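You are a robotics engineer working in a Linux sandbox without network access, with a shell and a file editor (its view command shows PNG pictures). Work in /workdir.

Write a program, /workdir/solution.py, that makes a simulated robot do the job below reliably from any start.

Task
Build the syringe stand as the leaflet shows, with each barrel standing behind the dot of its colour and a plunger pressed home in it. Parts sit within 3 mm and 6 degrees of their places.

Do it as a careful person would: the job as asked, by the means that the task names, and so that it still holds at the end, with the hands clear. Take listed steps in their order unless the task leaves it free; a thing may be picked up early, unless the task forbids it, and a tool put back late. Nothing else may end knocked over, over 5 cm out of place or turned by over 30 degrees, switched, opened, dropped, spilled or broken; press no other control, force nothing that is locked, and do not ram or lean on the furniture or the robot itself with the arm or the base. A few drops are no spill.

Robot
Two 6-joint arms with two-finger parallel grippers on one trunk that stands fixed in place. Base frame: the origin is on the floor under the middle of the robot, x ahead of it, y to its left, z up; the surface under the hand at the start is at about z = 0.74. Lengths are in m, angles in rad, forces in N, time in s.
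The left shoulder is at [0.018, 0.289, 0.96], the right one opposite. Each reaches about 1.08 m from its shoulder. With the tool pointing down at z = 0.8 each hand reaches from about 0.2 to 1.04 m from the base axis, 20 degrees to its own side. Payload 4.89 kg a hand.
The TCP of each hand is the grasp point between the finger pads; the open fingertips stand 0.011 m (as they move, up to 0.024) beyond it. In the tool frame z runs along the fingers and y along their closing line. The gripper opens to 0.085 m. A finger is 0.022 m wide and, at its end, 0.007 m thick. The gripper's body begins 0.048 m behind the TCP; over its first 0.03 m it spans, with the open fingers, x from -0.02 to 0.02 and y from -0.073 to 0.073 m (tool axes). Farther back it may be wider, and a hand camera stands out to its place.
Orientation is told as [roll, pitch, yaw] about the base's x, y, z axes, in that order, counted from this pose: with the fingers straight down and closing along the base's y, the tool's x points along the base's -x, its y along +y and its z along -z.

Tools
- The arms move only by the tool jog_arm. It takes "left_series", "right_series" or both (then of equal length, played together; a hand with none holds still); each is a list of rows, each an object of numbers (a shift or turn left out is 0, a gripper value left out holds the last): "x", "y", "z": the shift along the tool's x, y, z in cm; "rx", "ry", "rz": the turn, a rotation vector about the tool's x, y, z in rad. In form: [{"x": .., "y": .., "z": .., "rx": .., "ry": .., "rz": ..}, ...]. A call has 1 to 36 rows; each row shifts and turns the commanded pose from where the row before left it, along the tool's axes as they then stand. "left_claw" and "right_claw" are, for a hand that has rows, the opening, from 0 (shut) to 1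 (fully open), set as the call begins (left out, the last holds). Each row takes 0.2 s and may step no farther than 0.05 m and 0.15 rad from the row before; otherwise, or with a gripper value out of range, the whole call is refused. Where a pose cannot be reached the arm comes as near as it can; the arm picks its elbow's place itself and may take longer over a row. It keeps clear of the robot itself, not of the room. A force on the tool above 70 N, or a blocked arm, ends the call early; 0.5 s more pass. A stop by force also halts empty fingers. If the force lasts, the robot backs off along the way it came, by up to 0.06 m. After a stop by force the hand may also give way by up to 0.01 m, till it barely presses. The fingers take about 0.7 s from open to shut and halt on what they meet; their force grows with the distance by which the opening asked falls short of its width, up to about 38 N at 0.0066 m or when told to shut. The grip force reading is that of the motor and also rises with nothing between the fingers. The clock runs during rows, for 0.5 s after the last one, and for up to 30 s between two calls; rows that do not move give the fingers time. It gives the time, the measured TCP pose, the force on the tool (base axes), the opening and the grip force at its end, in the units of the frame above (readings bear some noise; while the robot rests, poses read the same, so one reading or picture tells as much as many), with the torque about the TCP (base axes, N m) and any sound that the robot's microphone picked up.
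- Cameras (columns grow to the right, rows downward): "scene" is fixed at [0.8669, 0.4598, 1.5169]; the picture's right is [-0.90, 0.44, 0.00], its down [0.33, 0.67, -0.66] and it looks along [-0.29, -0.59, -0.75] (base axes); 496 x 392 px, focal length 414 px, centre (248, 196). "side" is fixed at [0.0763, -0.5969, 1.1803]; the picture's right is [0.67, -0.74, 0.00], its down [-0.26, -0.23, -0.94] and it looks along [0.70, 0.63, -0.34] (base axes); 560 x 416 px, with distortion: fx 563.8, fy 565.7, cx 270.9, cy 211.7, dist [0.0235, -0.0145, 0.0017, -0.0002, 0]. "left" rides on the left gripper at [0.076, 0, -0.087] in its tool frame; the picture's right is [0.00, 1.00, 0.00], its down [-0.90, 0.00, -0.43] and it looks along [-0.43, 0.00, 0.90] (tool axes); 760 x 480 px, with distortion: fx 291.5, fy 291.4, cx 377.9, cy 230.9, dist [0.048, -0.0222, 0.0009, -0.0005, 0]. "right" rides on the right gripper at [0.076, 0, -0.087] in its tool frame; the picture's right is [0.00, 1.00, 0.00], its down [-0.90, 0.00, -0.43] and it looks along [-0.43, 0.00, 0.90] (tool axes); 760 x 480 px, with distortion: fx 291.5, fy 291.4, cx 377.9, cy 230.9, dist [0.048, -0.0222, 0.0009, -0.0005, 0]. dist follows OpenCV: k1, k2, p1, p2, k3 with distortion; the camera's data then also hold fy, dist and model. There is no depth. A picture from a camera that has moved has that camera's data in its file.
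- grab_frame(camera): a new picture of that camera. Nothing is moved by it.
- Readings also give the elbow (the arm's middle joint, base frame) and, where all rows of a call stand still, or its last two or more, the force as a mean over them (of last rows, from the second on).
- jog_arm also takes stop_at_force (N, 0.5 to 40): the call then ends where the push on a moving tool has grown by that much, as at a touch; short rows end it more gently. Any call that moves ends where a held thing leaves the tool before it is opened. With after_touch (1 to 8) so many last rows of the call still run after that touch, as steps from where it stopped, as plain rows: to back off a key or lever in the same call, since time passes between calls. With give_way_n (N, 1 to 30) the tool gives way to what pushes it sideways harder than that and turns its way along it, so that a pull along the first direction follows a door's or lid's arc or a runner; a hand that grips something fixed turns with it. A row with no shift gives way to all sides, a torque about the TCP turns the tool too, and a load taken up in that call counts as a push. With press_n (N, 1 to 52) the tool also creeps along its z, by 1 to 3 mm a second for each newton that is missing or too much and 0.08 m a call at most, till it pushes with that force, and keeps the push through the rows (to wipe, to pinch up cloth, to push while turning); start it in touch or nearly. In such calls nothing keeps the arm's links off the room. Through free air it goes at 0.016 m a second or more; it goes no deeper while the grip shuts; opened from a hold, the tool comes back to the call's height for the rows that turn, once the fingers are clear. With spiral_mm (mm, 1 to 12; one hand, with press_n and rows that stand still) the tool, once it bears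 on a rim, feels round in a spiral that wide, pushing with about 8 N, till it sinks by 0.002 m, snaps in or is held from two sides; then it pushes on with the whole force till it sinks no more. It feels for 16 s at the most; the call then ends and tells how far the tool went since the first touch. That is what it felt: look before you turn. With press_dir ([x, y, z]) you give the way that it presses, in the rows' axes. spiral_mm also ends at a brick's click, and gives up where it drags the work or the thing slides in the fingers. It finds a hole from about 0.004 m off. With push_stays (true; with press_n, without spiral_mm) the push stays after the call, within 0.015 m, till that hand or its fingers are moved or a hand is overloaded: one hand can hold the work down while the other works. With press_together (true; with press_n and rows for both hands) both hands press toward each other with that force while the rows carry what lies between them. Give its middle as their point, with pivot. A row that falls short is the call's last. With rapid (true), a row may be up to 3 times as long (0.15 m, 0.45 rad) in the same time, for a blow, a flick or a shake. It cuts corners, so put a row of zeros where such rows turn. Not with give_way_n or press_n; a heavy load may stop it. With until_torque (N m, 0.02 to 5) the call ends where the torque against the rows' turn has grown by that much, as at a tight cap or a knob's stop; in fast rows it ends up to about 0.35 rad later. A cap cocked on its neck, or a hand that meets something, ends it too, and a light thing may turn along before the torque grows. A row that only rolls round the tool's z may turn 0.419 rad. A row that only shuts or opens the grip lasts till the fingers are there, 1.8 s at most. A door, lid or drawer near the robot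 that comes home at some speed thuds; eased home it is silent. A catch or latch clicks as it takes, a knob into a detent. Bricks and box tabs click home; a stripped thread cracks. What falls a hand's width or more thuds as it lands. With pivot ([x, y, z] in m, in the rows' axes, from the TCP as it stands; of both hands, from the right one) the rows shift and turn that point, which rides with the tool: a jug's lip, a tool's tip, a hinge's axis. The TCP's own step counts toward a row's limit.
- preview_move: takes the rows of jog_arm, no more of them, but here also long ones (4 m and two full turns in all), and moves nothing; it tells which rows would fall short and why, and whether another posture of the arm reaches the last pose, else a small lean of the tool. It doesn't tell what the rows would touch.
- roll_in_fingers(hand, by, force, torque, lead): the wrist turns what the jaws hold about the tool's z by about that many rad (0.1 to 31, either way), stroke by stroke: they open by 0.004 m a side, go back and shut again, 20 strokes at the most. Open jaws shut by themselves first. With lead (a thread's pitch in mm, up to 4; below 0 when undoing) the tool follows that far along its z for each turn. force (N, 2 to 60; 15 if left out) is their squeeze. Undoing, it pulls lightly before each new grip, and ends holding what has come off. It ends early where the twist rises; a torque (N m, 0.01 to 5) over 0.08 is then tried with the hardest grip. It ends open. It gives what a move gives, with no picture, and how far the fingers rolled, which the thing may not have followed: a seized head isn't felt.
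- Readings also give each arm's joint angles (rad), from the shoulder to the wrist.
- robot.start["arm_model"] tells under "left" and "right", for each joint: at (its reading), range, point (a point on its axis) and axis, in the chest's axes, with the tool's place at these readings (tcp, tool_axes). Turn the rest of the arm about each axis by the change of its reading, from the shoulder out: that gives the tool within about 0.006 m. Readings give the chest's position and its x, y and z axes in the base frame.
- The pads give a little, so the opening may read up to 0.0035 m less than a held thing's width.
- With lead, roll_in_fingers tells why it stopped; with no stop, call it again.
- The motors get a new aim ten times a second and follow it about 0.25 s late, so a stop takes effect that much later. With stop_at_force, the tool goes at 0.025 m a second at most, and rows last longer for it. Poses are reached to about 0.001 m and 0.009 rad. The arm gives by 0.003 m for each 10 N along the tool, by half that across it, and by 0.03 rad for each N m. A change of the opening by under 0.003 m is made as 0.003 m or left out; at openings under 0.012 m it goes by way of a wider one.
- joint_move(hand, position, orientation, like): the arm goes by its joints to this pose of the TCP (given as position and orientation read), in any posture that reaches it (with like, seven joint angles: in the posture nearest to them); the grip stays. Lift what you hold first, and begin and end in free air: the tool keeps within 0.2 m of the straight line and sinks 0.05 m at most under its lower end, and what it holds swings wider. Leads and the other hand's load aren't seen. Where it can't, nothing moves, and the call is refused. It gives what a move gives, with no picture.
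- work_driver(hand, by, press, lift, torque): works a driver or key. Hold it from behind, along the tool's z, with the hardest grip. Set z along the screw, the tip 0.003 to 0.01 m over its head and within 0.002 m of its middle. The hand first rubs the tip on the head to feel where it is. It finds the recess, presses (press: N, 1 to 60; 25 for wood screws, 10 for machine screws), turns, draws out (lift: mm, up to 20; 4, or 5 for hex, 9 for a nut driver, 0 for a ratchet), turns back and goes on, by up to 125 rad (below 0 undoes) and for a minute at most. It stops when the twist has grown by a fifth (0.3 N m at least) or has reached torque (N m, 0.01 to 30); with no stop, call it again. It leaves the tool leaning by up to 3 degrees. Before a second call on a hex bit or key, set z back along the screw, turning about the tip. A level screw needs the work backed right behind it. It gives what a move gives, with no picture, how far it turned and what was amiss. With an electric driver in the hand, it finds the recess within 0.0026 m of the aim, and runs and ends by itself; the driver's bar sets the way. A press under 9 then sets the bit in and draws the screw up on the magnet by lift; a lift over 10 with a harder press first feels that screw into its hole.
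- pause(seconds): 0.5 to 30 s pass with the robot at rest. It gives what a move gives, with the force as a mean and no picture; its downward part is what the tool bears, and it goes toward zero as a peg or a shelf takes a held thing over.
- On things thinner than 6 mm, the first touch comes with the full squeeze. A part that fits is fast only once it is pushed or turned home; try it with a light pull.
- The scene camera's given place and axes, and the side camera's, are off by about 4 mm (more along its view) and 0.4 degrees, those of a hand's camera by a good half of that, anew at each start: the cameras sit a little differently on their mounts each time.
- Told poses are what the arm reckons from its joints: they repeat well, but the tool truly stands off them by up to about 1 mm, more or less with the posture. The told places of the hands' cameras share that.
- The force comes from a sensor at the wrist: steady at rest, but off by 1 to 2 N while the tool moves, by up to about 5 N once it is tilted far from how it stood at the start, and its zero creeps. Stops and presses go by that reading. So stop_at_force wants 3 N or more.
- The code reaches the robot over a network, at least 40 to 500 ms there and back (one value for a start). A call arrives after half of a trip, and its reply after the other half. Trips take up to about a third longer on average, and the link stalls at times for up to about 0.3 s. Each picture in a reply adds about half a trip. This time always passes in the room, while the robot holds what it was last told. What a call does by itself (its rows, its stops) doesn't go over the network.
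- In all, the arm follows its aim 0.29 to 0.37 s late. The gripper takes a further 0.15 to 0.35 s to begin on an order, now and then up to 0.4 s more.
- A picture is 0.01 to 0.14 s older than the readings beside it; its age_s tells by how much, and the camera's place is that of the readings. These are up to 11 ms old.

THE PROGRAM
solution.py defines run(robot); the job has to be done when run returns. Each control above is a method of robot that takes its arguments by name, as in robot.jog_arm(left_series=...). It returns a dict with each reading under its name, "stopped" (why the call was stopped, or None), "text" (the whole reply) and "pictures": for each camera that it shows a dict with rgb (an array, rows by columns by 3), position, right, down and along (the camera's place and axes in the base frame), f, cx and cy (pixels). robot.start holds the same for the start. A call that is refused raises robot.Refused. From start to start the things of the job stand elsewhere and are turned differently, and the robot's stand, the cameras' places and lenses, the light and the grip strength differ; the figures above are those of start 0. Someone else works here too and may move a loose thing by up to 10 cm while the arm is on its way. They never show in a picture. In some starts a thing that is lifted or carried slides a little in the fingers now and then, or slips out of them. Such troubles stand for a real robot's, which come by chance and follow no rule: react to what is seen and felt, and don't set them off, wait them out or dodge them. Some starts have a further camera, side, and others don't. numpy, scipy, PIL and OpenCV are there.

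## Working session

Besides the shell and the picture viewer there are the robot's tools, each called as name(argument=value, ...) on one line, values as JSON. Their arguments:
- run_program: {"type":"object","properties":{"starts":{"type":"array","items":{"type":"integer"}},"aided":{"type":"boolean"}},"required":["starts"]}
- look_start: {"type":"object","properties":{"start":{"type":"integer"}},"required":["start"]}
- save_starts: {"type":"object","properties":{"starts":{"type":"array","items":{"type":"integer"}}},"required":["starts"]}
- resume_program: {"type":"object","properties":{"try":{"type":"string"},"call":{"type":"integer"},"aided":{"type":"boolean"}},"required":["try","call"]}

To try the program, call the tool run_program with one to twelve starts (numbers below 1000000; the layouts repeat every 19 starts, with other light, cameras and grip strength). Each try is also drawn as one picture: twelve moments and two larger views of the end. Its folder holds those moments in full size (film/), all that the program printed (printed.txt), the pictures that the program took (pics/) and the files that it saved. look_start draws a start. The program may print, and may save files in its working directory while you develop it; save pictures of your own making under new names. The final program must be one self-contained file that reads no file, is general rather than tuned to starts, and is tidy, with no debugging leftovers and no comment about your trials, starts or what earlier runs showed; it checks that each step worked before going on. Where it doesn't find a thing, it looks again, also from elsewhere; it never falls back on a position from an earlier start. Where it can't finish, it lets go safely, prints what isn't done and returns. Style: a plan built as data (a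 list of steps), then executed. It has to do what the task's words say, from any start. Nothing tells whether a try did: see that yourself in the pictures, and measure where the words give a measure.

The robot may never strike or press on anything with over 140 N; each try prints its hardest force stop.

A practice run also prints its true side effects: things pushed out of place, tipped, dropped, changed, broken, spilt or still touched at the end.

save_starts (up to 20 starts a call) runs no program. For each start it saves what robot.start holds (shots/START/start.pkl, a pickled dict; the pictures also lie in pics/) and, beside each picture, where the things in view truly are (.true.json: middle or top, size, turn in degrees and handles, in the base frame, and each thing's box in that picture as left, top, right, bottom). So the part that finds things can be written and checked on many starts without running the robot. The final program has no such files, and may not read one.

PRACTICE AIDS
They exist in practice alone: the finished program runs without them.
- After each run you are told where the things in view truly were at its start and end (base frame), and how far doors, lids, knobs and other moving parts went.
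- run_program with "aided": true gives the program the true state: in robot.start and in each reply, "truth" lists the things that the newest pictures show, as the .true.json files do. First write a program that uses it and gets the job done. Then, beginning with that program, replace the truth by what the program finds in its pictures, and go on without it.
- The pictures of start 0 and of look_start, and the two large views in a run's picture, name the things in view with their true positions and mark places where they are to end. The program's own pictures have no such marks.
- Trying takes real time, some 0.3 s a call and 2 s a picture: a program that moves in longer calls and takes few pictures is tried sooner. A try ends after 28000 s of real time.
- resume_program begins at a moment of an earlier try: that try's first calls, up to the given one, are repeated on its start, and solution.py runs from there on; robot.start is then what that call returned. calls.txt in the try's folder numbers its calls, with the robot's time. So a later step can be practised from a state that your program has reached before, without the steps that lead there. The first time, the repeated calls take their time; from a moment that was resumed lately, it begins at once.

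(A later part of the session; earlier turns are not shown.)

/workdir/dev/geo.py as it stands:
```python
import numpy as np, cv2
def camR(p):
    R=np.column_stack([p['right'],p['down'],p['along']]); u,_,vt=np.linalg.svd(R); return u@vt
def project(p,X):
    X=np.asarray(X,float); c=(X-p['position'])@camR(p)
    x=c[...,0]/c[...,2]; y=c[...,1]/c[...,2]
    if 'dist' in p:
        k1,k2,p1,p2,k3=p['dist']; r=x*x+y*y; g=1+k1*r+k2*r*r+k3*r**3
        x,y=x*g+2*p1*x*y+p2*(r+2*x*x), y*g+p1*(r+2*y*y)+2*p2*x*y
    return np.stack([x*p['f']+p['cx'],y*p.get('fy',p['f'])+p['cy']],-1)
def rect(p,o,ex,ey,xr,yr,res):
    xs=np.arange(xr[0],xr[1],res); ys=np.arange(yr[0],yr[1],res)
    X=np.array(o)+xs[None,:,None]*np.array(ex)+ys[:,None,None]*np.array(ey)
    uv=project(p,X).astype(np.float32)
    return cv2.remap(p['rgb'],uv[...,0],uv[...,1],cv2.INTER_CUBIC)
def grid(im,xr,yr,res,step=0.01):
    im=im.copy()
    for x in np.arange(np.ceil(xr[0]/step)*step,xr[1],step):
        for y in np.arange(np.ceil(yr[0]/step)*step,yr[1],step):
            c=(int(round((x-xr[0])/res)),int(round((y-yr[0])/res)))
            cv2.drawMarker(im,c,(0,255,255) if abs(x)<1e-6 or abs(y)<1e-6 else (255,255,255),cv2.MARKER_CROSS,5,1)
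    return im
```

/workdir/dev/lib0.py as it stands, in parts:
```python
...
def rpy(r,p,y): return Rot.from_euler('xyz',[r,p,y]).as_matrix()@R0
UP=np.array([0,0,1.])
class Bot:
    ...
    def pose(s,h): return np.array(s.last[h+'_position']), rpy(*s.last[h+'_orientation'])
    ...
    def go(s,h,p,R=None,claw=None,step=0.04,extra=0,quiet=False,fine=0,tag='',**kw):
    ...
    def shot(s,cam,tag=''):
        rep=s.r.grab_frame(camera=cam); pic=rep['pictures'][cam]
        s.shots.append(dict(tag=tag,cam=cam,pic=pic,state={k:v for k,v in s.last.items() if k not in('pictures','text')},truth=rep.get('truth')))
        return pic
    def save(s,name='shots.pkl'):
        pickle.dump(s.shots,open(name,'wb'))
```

run_program(starts=[0], aided=true)

```text
start 0: the program ran to its end; ended at 35 s after 20 calls; force stops 0; side effects: none; picture: runs/005_start0/film.png
truly, at the start (base frame, m): syringe stand base middle [0.749, -0.083, 0.758], turned -78.0 degrees; stand post middle [0.626, 0.181, 0.797], turned -63.0 degrees; stand post middle [0.697, -0.341, 0.797], turned -66.0 degrees; stand rail middle [0.583, -0.148, 0.757], turned -85.0 degrees; syringe barrel middle [0.756, -0.341, 0.805], turned 24.0 degrees; syringe barrel middle [0.707, 0.251, 0.805], turned -63.0 degrees; syringe barrel middle [0.781, -0.275, 0.805], turned -66.0 degrees; syringe barrel middle [0.685, 0.184, 0.805], turned 27.0 degrees; syringe plunger middle [0.802, -0.32, 0.794], turned -66.0 degrees; syringe plunger middle [0.73, 0.207, 0.794], turned -63.0 degrees; syringe plunger middle [0.736, -0.296, 0.794], turned -66.0 degrees; syringe plunger middle [0.663, 0.228, 0.794], turned -63.0 degrees; drying block middle [0.672, 0.205, 0.758], turned -63.0 degrees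; rail rest middle [0.583, -0.148, 0.746], turned -85.0 degrees; drying block middle [0.744, -0.319, 0.758], turned -66.0 degrees
truly, at the end (base frame, m): syringe stand base middle [0.749, -0.083, 0.758], turned -78.0 degrees; stand post middle [0.626, 0.181, 0.797], turned -63.0 degrees; stand post middle [0.697, -0.341, 0.797], turned -66.0 degrees; stand rail middle [0.583, -0.148, 0.757], turned -85.0 degrees; syringe barrel middle [0.756, -0.341, 0.805], turned 24.0 degrees; syringe barrel middle [0.707, 0.251, 0.805], turned -63.0 degrees; syringe barrel middle [0.781, -0.275, 0.805], turned -66.0 degrees; syringe barrel middle [0.685, 0.184, 0.805], turned 27.0 degrees; syringe plunger middle [0.802, -0.32, 0.794], turned -66.0 degrees; syringe plunger middle [0.73, 0.207, 0.794], turned -63.0 degrees; syringe plunger middle [0.736, -0.296, 0.794], turned -66.0 degrees; syringe plunger middle [0.663, 0.228, 0.794], turned -63.0 degrees; drying block middle [0.672, 0.205, 0.758], turned -63.0 degrees; rail rest middle [0.583, -0.148, 0.746], turned -85.0 degrees; drying block middle [0.744, -0.319, 0.758], turned -66.0 degrees
coarse r t 2.5 [ 0.6135 -0.2733  0.9342] e [-0.2 -0.3  0.1] [-3 -1  1] F [1.3, 0.0, 0.7] op 0.0853 0.0  []
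fine3 r t 4.0 [ 0.6137 -0.2731  0.9336] e [ 0.  -0.1 -0.5] [-3 -1  1] F [0.5, -0.2, 0.4] op 0.0853 0.1  []
fine9 r t 5.8 [ 0.6135 -0.2731  0.9342] e [-0.2 -0.1  0.1] [-3 -1  1] F [0.6, 0.4, 0.7] op 0.0853 0.1  []
wait r t 7.4 [ 0.6134 -0.2731  0.9342] e [-0.3 -0.1  0.1] [-3 -1  1] F [0.5, 0.1, 0.7] op 0.0853 0.1  []
coarse r t 9.4 [ 0.6412 -0.2396  1.0027] e [-0.1 -0.3 -0.2] [ 0  0 -2] F [0.3, -0.7, 0.0] op 0.0853 0.1  []
fine3 r t 10.8 [ 0.641  -0.2396  1.0032] e [-0.3 -0.3  0.3] [ 2  1 -3] F [0.2, -0.3, 0.5] op 0.0853 0.1  []
fine9 r t 12.7 [ 0.641  -0.2396  1.0031] e [-0.3 -0.3  0.2] [ 2  1 -3] F [1.0, -0.6, 0.6] op 0.0853 0.1  []
wait r t 14.3 [ 0.641  -0.2396  1.0032] e [-0.3 -0.3  0.3] [ 2  1 -3] F [1.0, -0.5, 0.4] op 0.0853 0.0  []
coarse r t 16.2 [ 0.6311 -0.3002  1.0155] e [-0.5 -0.5 -0.2] [1 0 0] F [0.8, -0.2, 0.3] op 0.0853 0.0  []
fine3 r t 17.7 [ 0.6311 -0.3     1.0156] e [-0.5 -0.3 -0.1] [ 1  0 -1] F [0.8, 0.2, 0.0] op 0.0853 0.0  []
fine9 r t 19.5 [ 0.6312 -0.3     1.0158] e [-0.4 -0.3  0.1] [ 1  0 -1] F [0.3, -0.2, 0.6] op 0.0853 0.0  []
wait r t 21.2 [ 0.6312 -0.3     1.0159] e [-0.4 -0.3  0.2] [ 1  0 -1] F [0.6, -0.6, 0.5] op 0.0853 0.0  []
coarse r t 23.0 [ 0.5676 -0.2141  0.984 ] e [ 0.  -0.4 -0.1] [-1 -4  2] F [0.6, -0.7, 0.8] op 0.0853 0.1  []
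fine3 r t 24.4 [ 0.5676 -0.2141  0.984 ] e [ 0.  -0.4 -0.1] [ 0 -4  4] F [0.0, -0.5, 0.0] op 0.0853 0.0  []
fine9 r t 26.3 [ 0.5675 -0.2141  0.9841] e [-0.1 -0.4 -0. ] [ 0 -4  4] F [0.0, -0.4, 0.8] op 0.0853 0.1  []
wait r t 27.9 [ 0.5675 -0.2141  0.9841] e [-0.1 -0.4 -0. ] [ 0 -4  4] F [0.1, -0.2, 0.7] op 0.0853 0.1  []
coarse r t 29.5 [ 0.5528 -0.2878  0.9976] e [-0.  -0.2  0.5] [-2 -2  3] F [-0.1, -0.5, -0.4] op 0.0853 0.1  []
fine3 r t 31.0 [ 0.5527 -0.2879  0.9973] e [-0.1 -0.3  0.2] [-3 -1  1] F [-0.2, 0.0, 0.2] op 0.0853 0.1  []
fine9 r t 32.8 [ 0.5524 -0.2878  0.9972] e [-0.4 -0.2  0.1] [-3 -1  1] F [0.3, 0.0, 1.0] op 0.0853 0.0  []
wait r t 34.4 [ 0.5523 -0.2878  0.9971] e [-0.5 -0.2  0. ] [-3 -1  1] F [0.4, -0.1, 1.1] op 0.0853 0.0  []
```

```bash
cd /workdir; cat > dev/e4.py <<'EOF'
def rep_truth(b,names):
    rep=b.r.grab_frame(camera='side')
    for t in rep['truth']:
        if any(n in t['name'] for n in names): print('   ',t['name'],t['centre'],t['yaw'],t['tilt'],t['foot_top_z'])
def grasp(xy,zc,th,az,s=0.010):
    R=rpy(0,-np.radians(th),np.radians(az)); return np.array([xy[0],xy[1],zc])-R[:,2]*s,R
def probe(b,h,p,R,depth,step=0.002,fmax=30):
    f0=np.array(b.last[h+'_force']);out=[]
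    for k in range(1,int(round(depth/step))+1):
        b.go(h,p-UP*step*k,R,quiet=True,extra=1)
        f=np.array(b.last[h+'_force'])-f0; z=b.pose(h)[0][2]
        out.append('%.1f:%.0f,%.0f,%.1f'%((p[2]-z)*1000,*f))
        if abs(f[2])>fmax: break
    print('  probe',' | '.join(out))
def run(robot):
    b=Bot(robot)
    a=np.radians(-78); ex=np.array([np.cos(a),np.sin(a)]); ey=np.array([-ex[1],ex[0]])
    hole=lambda u: np.array([.749,-.083])+ex*u+ey*.010
    b.go('right',[0.5,-0.42,1.05])
    for h,xy,u,azp,az,th in (('left',(.6258,.1812),-.112,0,-10,30),('right',(.697,-.341),.112,10,12,0)):
        p,R=grasp(xy,0.801,th,azp)
        b.go(h,p+UP*.08,R,claw=0.45)
        b.go(h,p,R,fine=.006)
        b.go(h,p,R,claw=0,extra=4,tag='grip'); b.shot(h,'post grip')
        probe(b,h,p,R,-0.012,-0.002)
        b.go(h,p+UP*.08,R,tag='lift'); b.shot(h,'post held'); b.shot('side','post held')
        p,R=grasp(hole(u),0.801+.014,th,az)
        b.go(h,p+UP*.066,R); b.go(h,p,R,fine=.006); b.shot(h,'post over')
        probe(b,h,p,R,0.026)
        b.shot(h,'post in')
        p=b.pose(h)[0]
        b.go(h,p,R,claw=0.45,extra=3); b.go(h,p+UP*.1,R)
        b.go(h,[0.5,0.35 if h=='left' else -0.35,1.0],rpy(0,0,0))
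        rep_truth(b,['post','base'])
    h='right'
    a=np.radians(-85); rx=np.array([np.cos(a),np.sin(a)])
    p,R=grasp((.583,-.148),.757,0,95,0.014)
    b.go(h,p+UP*.15,R,claw=.65); b.shot(h,'rail above'); b.go(h,p,R,fine=.006); b.shot(h,'rail at')
    b.go(h,p,R,claw=0,extra=4,tag='grip')
    b.go(h,p+UP*.1,R,tag='lift'); b.shot(h,'rail held')
    p,R=grasp(hole(0),.822+.014,0,102,0.014)
    b.go(h,p+UP*.02,R); b.go(h,p,R,fine=.006); b.shot(h,'rail over'); b.shot('side','rail over')
    probe(b,h,p,R,0.026)
    p=b.pose(h)[0]
    b.go(h,p,R,claw=0.65,extra=3); b.go(h,p+UP*.1,R)
    b.go(h,[0.5,-0.35,1.0],rpy(0,0,0))
    rep_truth(b,['post','base','rail'])
    b.save()
EOF
cat dev/lib0.py dev/e4.py > solution.py
```

```text
(no output)
```

run_program(starts=[0], aided=true)

```text
start 0: the program ran to its end; ended at 143 s after 97 calls; force stops 0; side effects: none; picture: runs/006_start0/film.png
truly, at the start (base frame, m): syringe stand base middle [0.749, -0.083, 0.758], turned -78.0 degrees; stand post middle [0.626, 0.181, 0.797], turned -63.0 degrees; stand post middle [0.697, -0.341, 0.797], turned -66.0 degrees; stand rail middle [0.583, -0.148, 0.757], turned -85.0 degrees; syringe barrel middle [0.756, -0.341, 0.805], turned 24.0 degrees; syringe barrel middle [0.707, 0.251, 0.805], turned -63.0 degrees; syringe barrel middle [0.781, -0.275, 0.805], turned -66.0 degrees; syringe barrel middle [0.685, 0.184, 0.805], turned 27.0 degrees; syringe plunger middle [0.802, -0.32, 0.794], turned -66.0 degrees; syringe plunger middle [0.73, 0.207, 0.794], turned -63.0 degrees; syringe plunger middle [0.736, -0.296, 0.794], turned -66.0 degrees; syringe plunger middle [0.663, 0.228, 0.794], turned -63.0 degrees; drying block middle [0.672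, 0.205, 0.758], turned -63.0 degrees; rail rest middle [0.583, -0.148, 0.746], turned -85.0 degrees; drying block middle [0.744, -0.319, 0.758], turned -66.0 degrees
truly, at the end (base frame, m): syringe stand base middle [0.749, -0.083, 0.758], turned -78.0 degrees; stand post middle [0.736, 0.029, 0.797], turned -72.0 degrees; stand post middle [0.782, -0.19, 0.797], turned -65.0 degrees; stand rail middle [0.759, -0.08, 0.823], turned -78.0 degrees; syringe barrel middle [0.756, -0.341, 0.805], turned 24.0 degrees; syringe barrel middle [0.707, 0.251, 0.805], turned -63.0 degrees; syringe barrel middle [0.781, -0.275, 0.805], turned -66.0 degrees; syringe barrel middle [0.685, 0.184, 0.805], turned 27.0 degrees; syringe plunger middle [0.802, -0.32, 0.794], turned -66.0 degrees; syringe plunger middle [0.73, 0.207, 0.794], turned -63.0 degrees; syringe plunger middle [0.736, -0.296, 0.794], turned -66.0 degrees; syringe plunger middle [0.663, 0.228, 0.794], turned -63.0 degrees; drying block middle [0.672, 0.205, 0.758], turned -63.0 degrees; rail rest middle [0.583, -0.148, 0.746], turned -85.0 degrees; drying block middle [0.744, -0.319, 0.758], turned -66.0 degrees
67.9 [ 0.6967 -0.3407  0.8909] e [-0.3  0.3 -0.1] [ 2  0 -4] F [0.2, -0.8, -0.4] op 0.0175 37.7  []
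 r t 70.9 [ 0.782  -0.1899  0.891 ] e [-0.1  0.6  0. ] [-1 -3 -1] F [0.2, -0.9, 0.3] op 0.0175 37.5  []
 r t 72.7 [ 0.782  -0.1902  0.825 ] e [-0.1  0.3 -0. ] [-2  0 -1] F [0.5, -0.2, 0.7] op 0.0175 37.7  []
  probe 2.1:-0,-0,0.1 | 4.2:-0,-0,-0.1 | 6.0:0,-0,0.6 | 6.2:0,-1,4.0 | 7.0:-1,-1,7.7 | 12.0:3,-2,0.2 | 13.9:0,-1,0.4 | 14.0:-1,-1,4.2 | 14.1:-2,-1,8.4 | 14.0:-1,-2,11.7 | 14.1:-4,-2,16.4 | 14.1:-3,-3,19.8 | 14.1:-4,-3,23.8
 r t 94.3 [ 0.7821 -0.1901  0.8108] e [-0.4  0.2 -0.1] [ 0 -2 -1] F [0.5, -1.5, 0.1] op 0.0383 0.1  []
 r t 95.9 [ 0.7821 -0.1901  0.9105] e [-0.4  0.2 -0.4] [ 0 -2 -1] F [0.1, -0.4, -0.1] op 0.0383 0.1  []
 r t 98.9 [ 0.4997 -0.3499  0.9991] e [-0.3  0.1 -0.9] [2 3 2] F [0.5, -0.4, 0.5] op 0.0383 0.1  []
    syringe stand base [0.749, -0.083, 0.758] -78.0 0 [0.74, 0.776]
    stand post [0.736, 0.028, 0.797] -72.0 0 [0.766, 0.828]
    stand post [0.782, -0.19, 0.797] -64.0 0 [0.766, 0.828]
 r t 103.3 [ 0.5827 -0.1477  0.9219] e [-0.3  0.3  0.9] [-2  5 -2] F [0.4, -0.7, 0.3] op 0.0551 0.0  []
 r t 106.1 [ 0.5828 -0.1476  0.7714] e [-0.2  0.4  0.4] [ 0  5 -2] F [0.1, -0.2, 0.7] op 0.0551 0.2  []
grip r t 109.0 [ 0.5828 -0.1475  0.7715] e [-0.2  0.5  0.5] [ 0  5 -2] F [-0.3, -0.5, 1.0] op 0.034 38.0  []
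lift r t 110.6 [ 0.583  -0.1476  0.8714] e [0.  0.4 0.4] [ 0  4 -2] F [0.3, -0.5, -0.4] op 0.034 37.8  []
 r t 113.2 [ 0.7583 -0.0805  0.8706] e [-0.5  0.4  0.6] [ 3  1 -3] F [-0.1, -0.6, -0.7] op 0.034 37.2  []
 r t 114.9 [ 0.7582 -0.0806  0.8504] e [-0.6  0.3  0.4] [ 3  1 -3] F [0.5, -0.4, 0.5] op 0.034 38.0  []
  probe 1.9:-0,0,0.1 | 3.8:0,-0,-0.4 | 6.2:0,-0,-0.2 | 8.1:-0,0,-0.3 | 10.0:-0,-0,-0.3 | 11.9:0,-0,-0.3 | 12.9:-1,0,2.0 | 12.9:-2,-0,6.2 | 12.9:-3,-0,10.2 | 13.0:-3,-1,14.0 | 13.0:-4,-1,18.0 | 13.0:-3,-2,21.3 | 12.9:-4,-3,25.1
 r t 136.4 [ 0.7579 -0.0801  0.8375] e [-1.1  0.5  0.4] [2 0 0] F [0.1, -0.8, -0.2] op 0.0551 0.1  []
 r t 138.1 [ 0.7584 -0.0803  0.9371] e [-0.6  0.3  0. ] [2 0 0] F [0.3, -1.0, 0.0] op 0.0551 0.0  []
 r t 142.1 [ 0.4995 -0.3502  1.    ] e [-0.5 -0.2  0. ] [ 2 -4  1] F [0.6, -0.5, 0.1] op 0.0551 0.1  []
    syringe stand base [0.749, -0.083, 0.758] -78.0 0 [0.74, 0.776]
    stand post [0.736, 0.029, 0.797] -72.0 0 [0.766, 0.827]
    stand post [0.782, -0.19, 0.797] -65.0 0 [0.766, 0.827]
    stand rail [0.759, -0.08, 0.823] -78.0 0 [0.818, 0.828]
    rail rest [0.583, -0.148, 0.746] -85.0 0 [0.74, 0.752]
```

```bash
cd /workdir; head -14 runs/006_start0/printed.txt | cut -c1-330; python3 -c "
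import pickle, numpy as np, cv2
from PIL import Image
S=pickle.load(open('runs/006_start0/shots.pkl','rb'))
print([(i,s['tag'],s['cam']) for i,s in enumerate(S)])
ims=[S[i]['pic']['rgb'][:420,180:580] for i in (0,1,3,4,6,8,12,13)]
Image.fromarray(np.vstack([np.hstack(ims[:4]),np.hstack(ims[4:])])).save('view/a.png')
"
```

```text
 r t 1.7 [ 0.4998 -0.4193  1.0499] e [-0.2  0.7 -0.1] [1 0 0] F [0.3, -0.4, 0.1] op 0.0853 0.1  []
 l t 3.8 [0.6209 0.1809 0.8898] e [ 0.1 -0.3  0.1] [-2  6  2] F [0.4, -1.9, 0.1] op 0.0381 0.1  []
 l t 5.6 [0.6205 0.1818 0.81  ] e [-0.3  0.6  0.3] [-2  4  2] F [0.6, -1.6, 0.4] op 0.0381 0.2  []
grip l t 8.3 [0.6204 0.1818 0.81  ] e [-0.4  0.6  0.3] [-2  4  2] F [0.7, -1.7, 0.8] op 0.0181 37.7  []
  probe -2.2:0,0,-0.9 | -3.9:0,1,-0.9 | -5.9:-0,0,-1.5 | -7.9:0,1,-1.7 | -10.0:0,0,-2.5 | -12.1:0,0,-2.7
lift l t 18.8 [0.6206 0.1816 0.8893] e [-0.2  0.4 -0.4] [-2  4  2] F [0.3, -1.4, -0.8] op 0.0181 38.0  []
 l t 21.8 [0.7305 0.0297 0.8887] e [-0.1  0.2 -1. ] [ 1 -2  2] F [0.7, -0.7, -1.2] op 0.0181 38.0  []
 l t 23.6 [0.7309 0.0296 0.8232] e [ 0.3  0.1 -0.5] [ 0 -1  1] F [1.1, -0.7, -0.7] op 0.0181 38.0  []
  probe 2.7:0,-1,-0.2 | 4.6:0,-0,0.5 | 6.2:-0,-0,2.1 | 6.3:-0,0,5.0 | 6.5:-1,1,8.7 | 6.6:-2,1,12.5 | 14.1:1,-0,1.5 | 14.1:0,-0,4.6 | 14.1:0,0,8.2 | 14.1:-1,0,12.1 | 14.1:-2,1,15.5 | 14.2:-2,2,18.9 | 14.3:-3,2,22.7
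 l t 45.1 [0.7302 0.0298 0.8093] e [-0.2  0.1 -0.1] [4 3 2] F [1.0, -1.0, -0.7] op 0.0383 0.0  []
 l t 46.7 [0.7304 0.0296 0.9095] e [ 0.  -0.1  0.1] [4 3 2] F [1.5, -1.2, -1.7] op 0.0383 0.1  []
 l t 49.9 [0.4991 0.3492 1.0006] e [-0.9 -0.8  0.6] [ 0 -2  4] F [0.2, -0.4, 0.2] op 0.0383 0.1  []
    syringe stand base [0.749, -0.083, 0.758] -78.0 0 [0.74, 0.776]
    stand post [0.736, 0.028, 0.797] -72.0 0 [0.766, 0.828]
[(0, 'post grip', 'left'), (1, 'post held', 'left'), (2, 'post held', 'side'), (3, 'post over', 'left'), (4, 'post in', 'left'), (5, 'post grip', 'right'), (6, 'post held', 'right'), (7, 'post held', 'side'), (8, 'post over', 'right'), (9, 'post in', 'right'), (10, 'rail above', 'right'), (11, 'rail at', 'right'), (12, 'rail held', 'right'), (13, 'rail over', 'right'), (14, 'rail over', 'side')]
```

View /workdir/view/a.png

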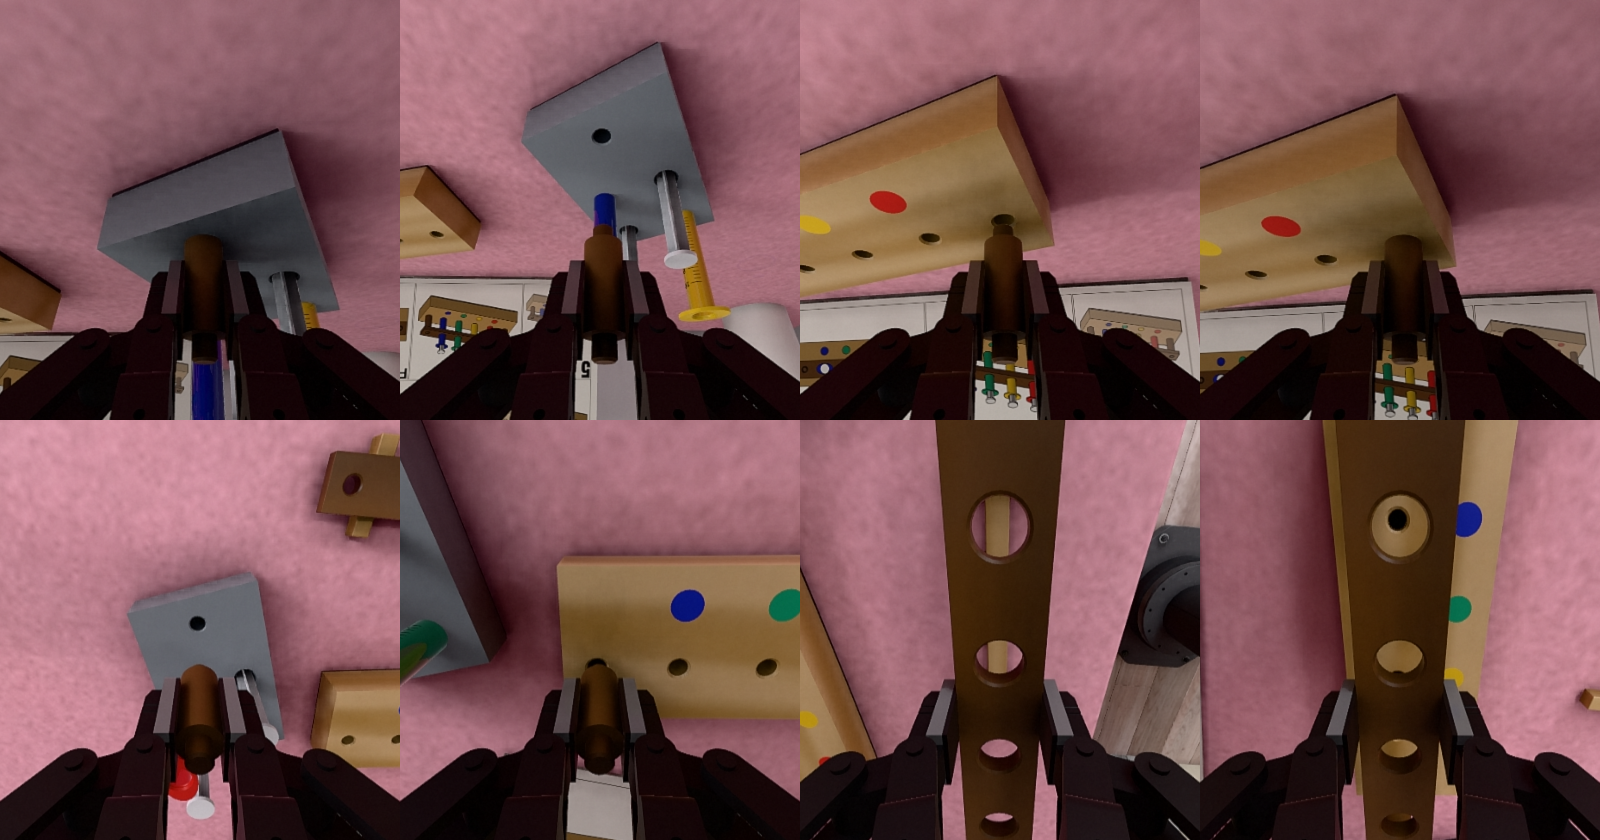

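```bash
cd /workdir; python3 -c "
import sys; sys.path.insert(0,'dev')
from geo import *
from lib0 import rpy
import pickle
from PIL import Image
S=[s for s in pickle.load(open('runs/004_start0/shots.pkl','rb')) if s['cam']=='side']
out=[]
for i,axis in ((0,1),(6,1),(5,0)):
    s=S[i]; p=np.array(s['state']['right_position']); R=rpy(*s['state']['right_orientation'])
    xr=(-.11,.11) if axis==0 else (-.08,.08); yr=(-.2,.04); res=.00027
    im=rect(s['pic'],p,R[:,axis],R[:,2],xr,yr,res)
    im=(255*(im/255.)**0.5).astype(np.uint8)
    out.append(grid(im,xr,yr,res))
Image.fromarray(np.hstack(out)).save('view/a.png')
"
```

```text
(no output)
```

View /workdir/view/a.png

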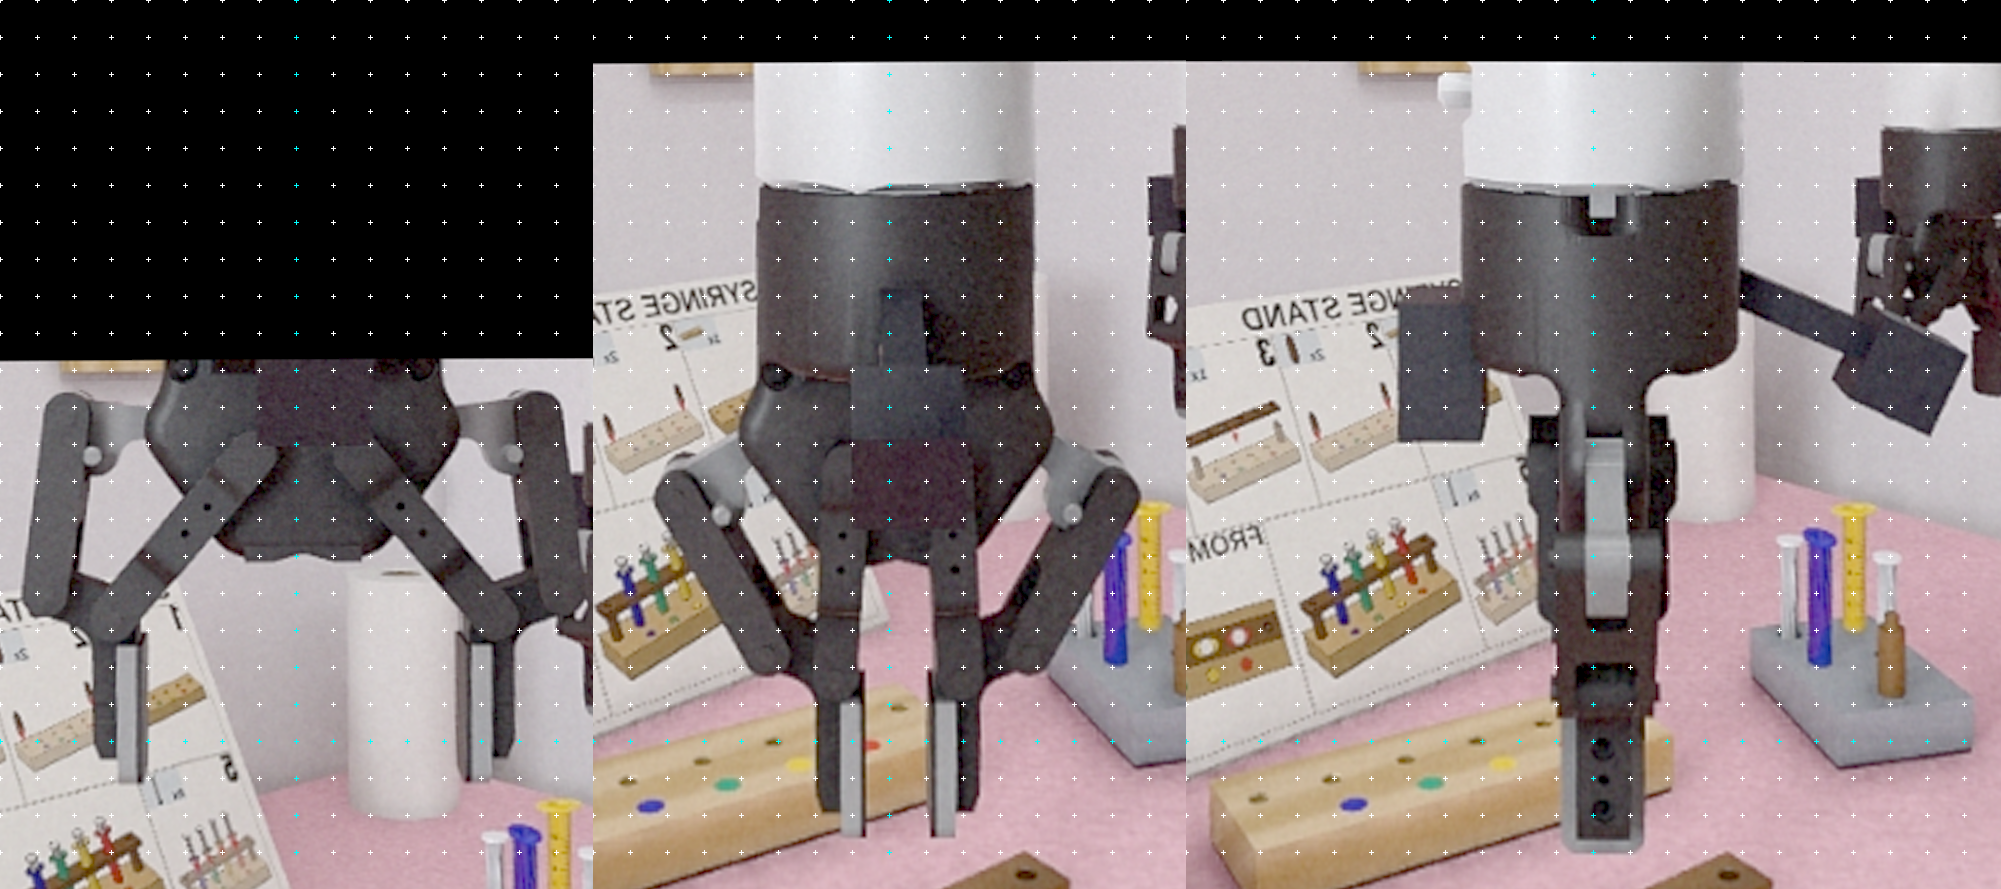

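```bash
cd /workdir; python3 - <<'EOF'
s=open('dev/e4.py').read()
open('dev/ecommon.py','w').write(s[:s.index('def run')])
EOF
cat > dev/e5.py <<'EOF'
def run(robot):
    b=Bot(robot)
    a=np.radians(-78); ex=np.array([np.cos(a),np.sin(a)]); ey=np.array([-ex[1],ex[0]])
    hole=lambda u: np.array([.749,-.083])+ex*u+ey*.010
    h='right'
    # green barrel
    p,R=grasp((.7813,-.275),0.862-.028,50,24,0.012)
    b.go(h,p-R[:,2]*.06+UP*.05,R,claw=0.38); b.go(h,p-R[:,2]*.05,R); b.shot(h,'pre')
    b.go(h,p,R,step=.01,stop_at_force=6); b.shot(h,'at')
    b.go(h,p,R,claw=0,extra=4,tag='grip'); b.shot(h,'grip')
    probe(b,h,p,R,-0.036,-0.004)
    b.go(h,p+UP*.13,R,tag='lift'); b.shot(h,'held'); b.shot('side','held')
    p,R=grasp(hole(.023),0.835+.115-.028,50,12,0.012)
    b.go(h,p+UP*.04,R); b.go(h,p,R,fine=.006); b.shot(h,'over');b.shot('side','over')
    probe(b,h,p,R,0.09,0.003,20)
    b.shot(h,'in'); b.shot('side','in')
    p=b.pose(h)[0]
    b.go(h,p,R,claw=0.33,extra=3); b.go(h,p-R[:,2]*.06,R); b.shot(h,'left')
    b.go(h,p-R[:,2]*.06+UP*.08,R)
    rep_truth(b,['barrel','rail'])
    # plunger
    p,R=grasp((.736,-.296),0.844-.020,50,40,0.014)
    b.go(h,p-R[:,2]*.05+UP*.12,R,claw=0.33); b.go(h,p-R[:,2]*.05,R); b.shot(h,'pre')
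    b.go(h,p,R,step=.01,stop_at_force=6); b.shot(h,'at')
    b.go(h,p,R,claw=0,extra=4,tag='grip'); b.shot(h,'grip')
    probe(b,h,p,R,-0.036,-0.004)
    b.go(h,p+UP*.18,R,tag='lift'); b.shot(h,'held'); b.shot('side','held')
    b.save()
EOF
cat dev/lib0.py dev/ecommon.py dev/e5.py > solution.py; tail -2 runs/006_start0/calls.txt
```

```text
96 142.1 s jog_arm
97 142.5 s grab_frame
```

resume_program(try="006_start0", call=96, aided=true)

```text
start 0: the program ran to its end; ended at 243 s after 74 calls; force stops 0; side effects: plunger green is still touched; picture: runs/007_start0/film.png
truly, at the start (base frame, m): syringe stand base middle [0.749, -0.083, 0.758], turned -78.0 degrees; stand post middle [0.626, 0.181, 0.797], turned -63.0 degrees; stand post middle [0.697, -0.341, 0.797], turned -66.0 degrees; stand rail middle [0.583, -0.148, 0.757], turned -85.0 degrees; syringe barrel middle [0.756, -0.341, 0.805], turned 24.0 degrees; syringe barrel middle [0.707, 0.251, 0.805], turned -63.0 degrees; syringe barrel middle [0.781, -0.275, 0.805], turned -66.0 degrees; syringe barrel middle [0.685, 0.184, 0.805], turned 27.0 degrees; syringe plunger middle [0.802, -0.32, 0.794], turned -66.0 degrees; syringe plunger middle [0.73, 0.207, 0.794], turned -63.0 degrees; syringe plunger middle [0.736, -0.296, 0.794], turned -66.0 degrees; syringe plunger middle [0.663, 0.228, 0.794], turned -63.0 degrees; drying block middle [0.672, 0.205, 0.758], turned -63.0 degrees; rail rest middle [0.583, -0.148, 0.746], turned -85.0 degrees; drying block middle [0.744, -0.319, 0.758], turned -66.0 degrees
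truly, at the end (base frame, m): syringe stand base middle [0.749, -0.083, 0.758], turned -78.0 degrees; stand post middle [0.736, 0.029, 0.797], turned -72.0 degrees; stand post middle [0.783, -0.19, 0.797], turned -64.0 degrees; stand rail middle [0.759, -0.081, 0.823], turned -78.0 degrees; syringe barrel middle [0.762, -0.335, 0.806], turned 26.0 degrees; syringe barrel middle [0.707, 0.251, 0.805], turned -63.0 degrees; syringe barrel middle [0.764, -0.103, 0.805], turned -89.0 degrees; syringe barrel middle [0.685, 0.184, 0.805], turned 27.0 degrees; syringe plunger middle [0.802, -0.32, 0.794], turned -66.0 degrees; syringe plunger middle [0.73, 0.207, 0.794], turned -63.0 degrees; syringe plunger middle [0.736, -0.295, 0.975], turned -64.0 degrees; syringe plunger middle [0.663, 0.228, 0.794], turned -63.0 degrees; drying block middle [0.744, -0.319, 0.758], turned -66.0 degrees; drying block middle [0.672, 0.205, 0.758], turned -63.0 degrees; rail rest middle [0.583, -0.148, 0.746], turned -85.0 degrees; syringe leaflet middle [0.991, -0.035, 0.873], turned -92.0 degrees
changed by as much as was asked; the commanded pose now lies on the row's line, as far along as the tool got"]
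grip r t 151.8 [ 0.7716 -0.2784  0.8557] e [-1.3  0.3 14. ] [-29 -15  -1] F [-0.8, 2.2, 32.7] op 0.0175 37.9  []
  probe -14.1:3,1,-7.5 | -14.2:3,-0,-15.5 | -14.6:2,-2,-22.7 | -15.2:3,-2,-29.7 | -18.3:1,-2,-32.4
lift r t 161.2 [ 0.7726 -0.2791  0.9703] e [-0.3 -0.4 -1.4] [-4  4 -2] F [0.4, -0.3, 0.5] op 0.0173 37.9  []
 r t 164.2 [ 0.754  -0.106   0.9685] e [-0.6 -0.7 -1.2] [-6 -2  1] F [1.0, -0.4, 0.2] op 0.0173 38.3  []
 r t 165.8 [ 0.7535 -0.1061  0.9282] e [-1.1 -0.8 -1.5] [-6  0  0] F [0.6, -0.5, 0.8] op 0.0173 37.9  []
  probe 4.4:-0,0,0.1 | 7.7:0,0,0.2 | 10.5:-0,0,0.1 | 13.7:-0,1,0.2 | 16.7:0,0,-0.2 | 19.6:-0,0,-0.4 | 22.7:-0,-0,0.1 | 25.6:0,0,0.0 | 28.5:1,1,-0.2 | 31.6:0,1,-0.1 | 34.6:-1,1,-0.3 | 37.2:-0,-0,-0.2 | 40.1:-0,0,-0.1 | 43.2:-0,-0,-0.5 | 46.3:-0,1,-0.2 | 49.5:-0,0,0.4 | 52.4:-0,0,0.2 | 55.4:-0,0,0.1 | 58.6:-1,0,0.1 | 61.6:-0,1,-0.1 | 64.3:-1,0,-0.1 | 67.5:-0,0,0.7 | 70.6:-0,0,-0.3 | 73.5:-0,0,-0.1 | 74.0:-1,0,4.2 | 74.1:-2,-0,9.4 | 74.2:-2,-0,14.1 | 74.4:-1,0,19.7 | 74.6:-1,0,24.6
 r t 211.4 [ 0.7518 -0.1063  0.8538] e [-1.8 -0.6 -1.3] [0 2 2] F [-0.1, 0.0, -0.1] op 0.0281 0.0  []
 r t 213.0 [ 0.7073 -0.1162  0.8926] e [-1.3 -0.9 -1.1] [0 2 2] F [0.4, 0.1, 0.5] op 0.0281 0.1  []
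 r t 214.9 [ 0.7073 -0.1159  0.9727] e [-1.3 -0.6 -1. ] [-1  4  2] F [0.2, -0.1, 0.4] op 0.0281 0.1  []
    stand rail [0.759, -0.081, 0.823] -78.0 0 [0.818, 0.828]
    syringe barrel [0.762, -0.335, 0.806] 26.0 14 [0.745, 0.866]
    syringe barrel [0.707, 0.251, 0.805] -63.0 0 [0.747, 0.862]
    syringe barrel [0.764, -0.103, 0.805] -89.0 0 [0.747, 0.862]
    syringe barrel [0.685, 0.184, 0.805] 27.0 0 [0.747, 0.862]
    rail rest [0.583, -0.148, 0.746] -85.0 0 [0.74, 0.752]
 r t 217.8 [ 0.6973 -0.3282  0.9852] e [-1.1 -0.7  0.1] [-4  2  4] F [0.7, -0.1, 0.4] op 0.0281 0.1  []
 r t 219.4 [ 0.6971 -0.3278  0.8656] e [-1.3 -0.3  0.5] [-5  1  2] F [0.9, 0.2, 0.8] op 0.0281 0.0  []
 r t 222.9 [ 0.7262 -0.3039  0.8324] e [-1.6 -1.  -0.6] [-5  1  0] F [0.7, -0.2, 0.6] op 0.0281 0.0  []
grip r t 226.1 [ 0.7261 -0.3039  0.8324] e [-1.7 -1.  -0.6] [-5  1  0] F [0.3, 0.0, 0.3] op 0.0127 38.0  []
  probe -3.4:1,0,-0.3 | -7.3:1,0,-0.9 | -11.8:1,-0,-0.3 | -15.7:1,0,-0.6 | -19.9:0,0,-0.8 | -23.9:1,-0,-0.3 | -28.2:1,-0,-0.4 | -32.1:0,-0,-0.5 | -36.3:0,-0,-0.4
lift r t 241.2 [ 0.7268 -0.303   1.0128] e [-1.  -0.1 -0.2] [-5  1  0] F [0.7, -0.2, -0.8] op 0.0127 38.0  []
```

```bash
cd /workdir; head -4 runs/007_start0/printed.txt | cut -c1-700; python3 -c "
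import pickle, numpy as np, cv2
from PIL import Image
S=pickle.load(open('runs/007_start0/shots.pkl','rb'))
print([(i,s['tag'],s['cam']) for i,s in enumerate(S)])
ims=[S[i]['pic']['rgb'][:416,180:580] for i in (0,1,3,5,7,9,10,13)]
r=[cv2.resize(S[i]['pic']['rgb'][y:y+208,x:x+200],None,fx=2,fy=2,interpolation=cv2.INTER_CUBIC) for i,x,y in ((4,330,110),(6,220,110),(8,220,130),(14,330,30))]
Image.fromarray(np.vstack([np.hstack(ims[:4]),np.hstack(ims[4:]),np.hstack(r)])).save('view/a.png')
"
```

```text
 r t 144.8 [ 0.7303 -0.2974  0.9293] e [-0.6  0.  -1. ] [-4 12  0] F [0.2, 0.0, 0.8] op 0.0324 0.0  []
 r t 146.2 [ 0.7379 -0.2946  0.8739] e [-0.  -0.3  0. ] [-3  6 -2] F [1.3, 0.0, 0.9] op 0.0321 0.1  []
 r t 149.2 [ 0.7575 -0.2856  0.8572] e [-15.4  -6.9  15.5] [-9  6 -2] F [0.7, 0.4, 3.0] op 0.0324 0.1 stopped in row 4 (right hand): the force on the tool changed by as much as was asked; the commanded pose now lies on the row's line, as far along as the tool got ["stopped in row 4 (right hand): the force on the tool changed by as much as was asked; the commanded pose now lies on the row's line, as far along as the tool got"]
grip r t 151.8 [ 0.7716 -0.2784  0.8557] e [-1.3  0.3 14. ] [-29 -15  -1] F [-0.8, 2.2, 32.7] op 0.0175 37.9  []
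[(0, 'pre', 'right'), (1, 'at', 'right'), (2, 'grip', 'right'), (3, 'held', 'right'), (4, 'held', 'side'), (5, 'over', 'right'), (6, 'over', 'side'), (7, 'in', 'right'), (8, 'in', 'side'), (9, 'left', 'right'), (10, 'pre', 'right'), (11, 'at', 'right'), (12, 'grip', 'right'), (13, 'held', 'right'), (14, 'held', 'side')]
```

View /workdir/view/a.png

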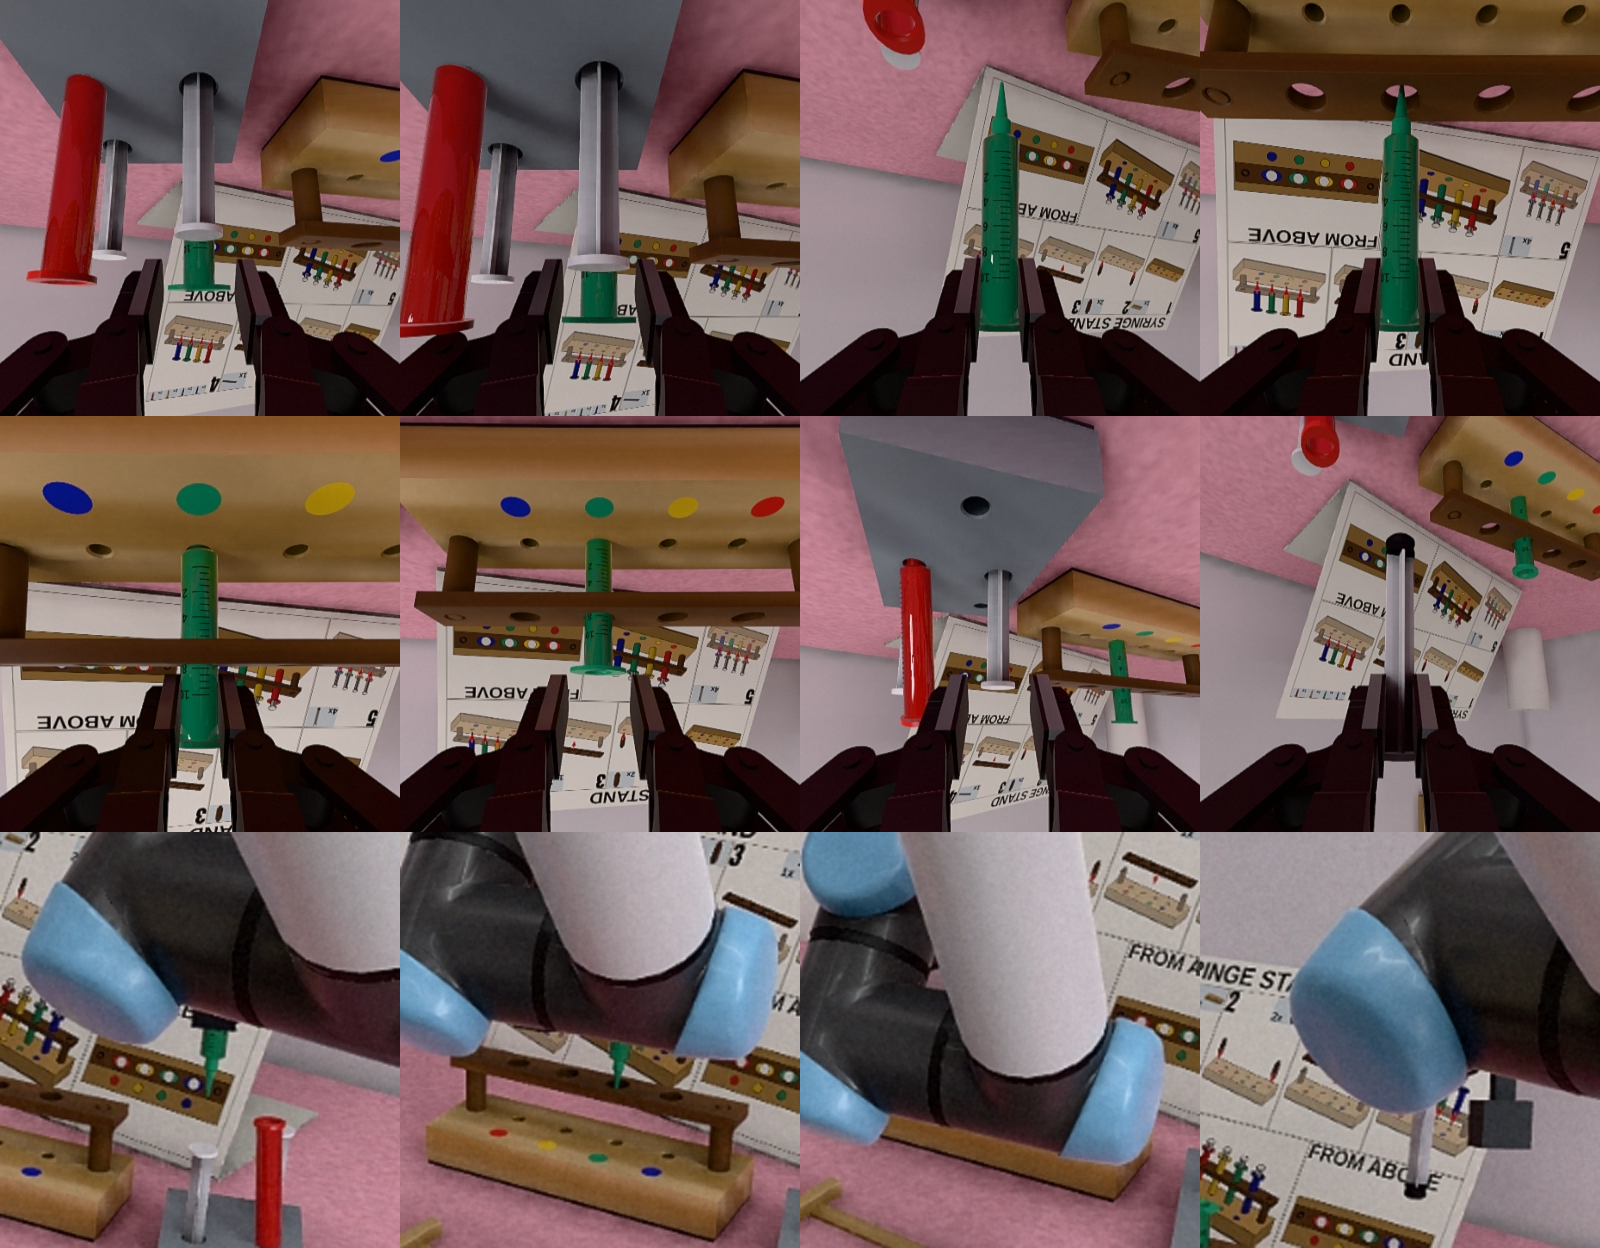

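```bash
cd /workdir; cat > dev/e6.py <<'EOF'
def run(robot):
    b=Bot(robot)
    a=np.radians(-78); ex=np.array([np.cos(a),np.sin(a)]); ey=np.array([-ex[1],ex[0]])
    hole=lambda u: np.array([.749,-.083])+ex*u+ey*.010
    h='right'
    p,R=grasp(hole(.023)+[-.0012,-.0005],0.866+.100-.020,50,12,0.014)
    b.go(h,p+UP*.03,R); b.go(h,p,R,fine=.006); b.shot(h,'over')
    probe(b,h,p,R,0.066,0.003,25)
    b.shot(h,'in')
    p=b.pose(h)[0]
    b.go(h,p,R,claw=0.3,extra=3); b.go(h,p-R[:,2]*.06,R); b.shot(h,'left')
    b.go(h,[.6,-.2,1.0],rpy(0,0,0),claw=0)
    rep_truth(b,['barrel','plunger'])
    p,R=grasp(hole(.023),0.91,0,102,0.024)
    b.go(h,p+UP*.03,R); b.go(h,p,R,fine=.006)
    b.go(h,p-UP*.05,R,stop_at_force=3,step=.003); p=b.pose(h)[0]+UP*.002; b.go(h,p,R)
    probe(b,h,p,R,0.07,0.002,45)
    b.go(h,p+UP*.05,R)
    b.go(h,[.5,-.4,1.0],rpy(0,0,0),claw=1)
    rep_truth(b,['barrel','plunger','rail','post'])
    h='left'
    for xy,z,az in (((.707,.251),.856,27),((.685,.184),.856,27),((.663,.228),.839,27)):
        p,R=grasp(xy,z,0,az,0.024)
        b.go(h,p+UP*.06,R,claw=.5); b.go(h,p,R,fine=.006)
        b.go(h,p,R,claw=0,extra=4,tag='grip');b.shot(h,'grip')
        b.go(h,p,R,claw=.5,extra=4);b.go(h,p+UP*.06,R)
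    rep_truth(b,['barrel','plunger'])
    b.save()
EOF
cat dev/lib0.py dev/ecommon.py dev/e6.py > solution.py; tail -4 runs/007_start0/calls.txt
```

```text
167 239.4 s jog_arm
168 241.2 s jog_arm
169 241.6 s grab_frame
170 242.2 s grab_frame
```

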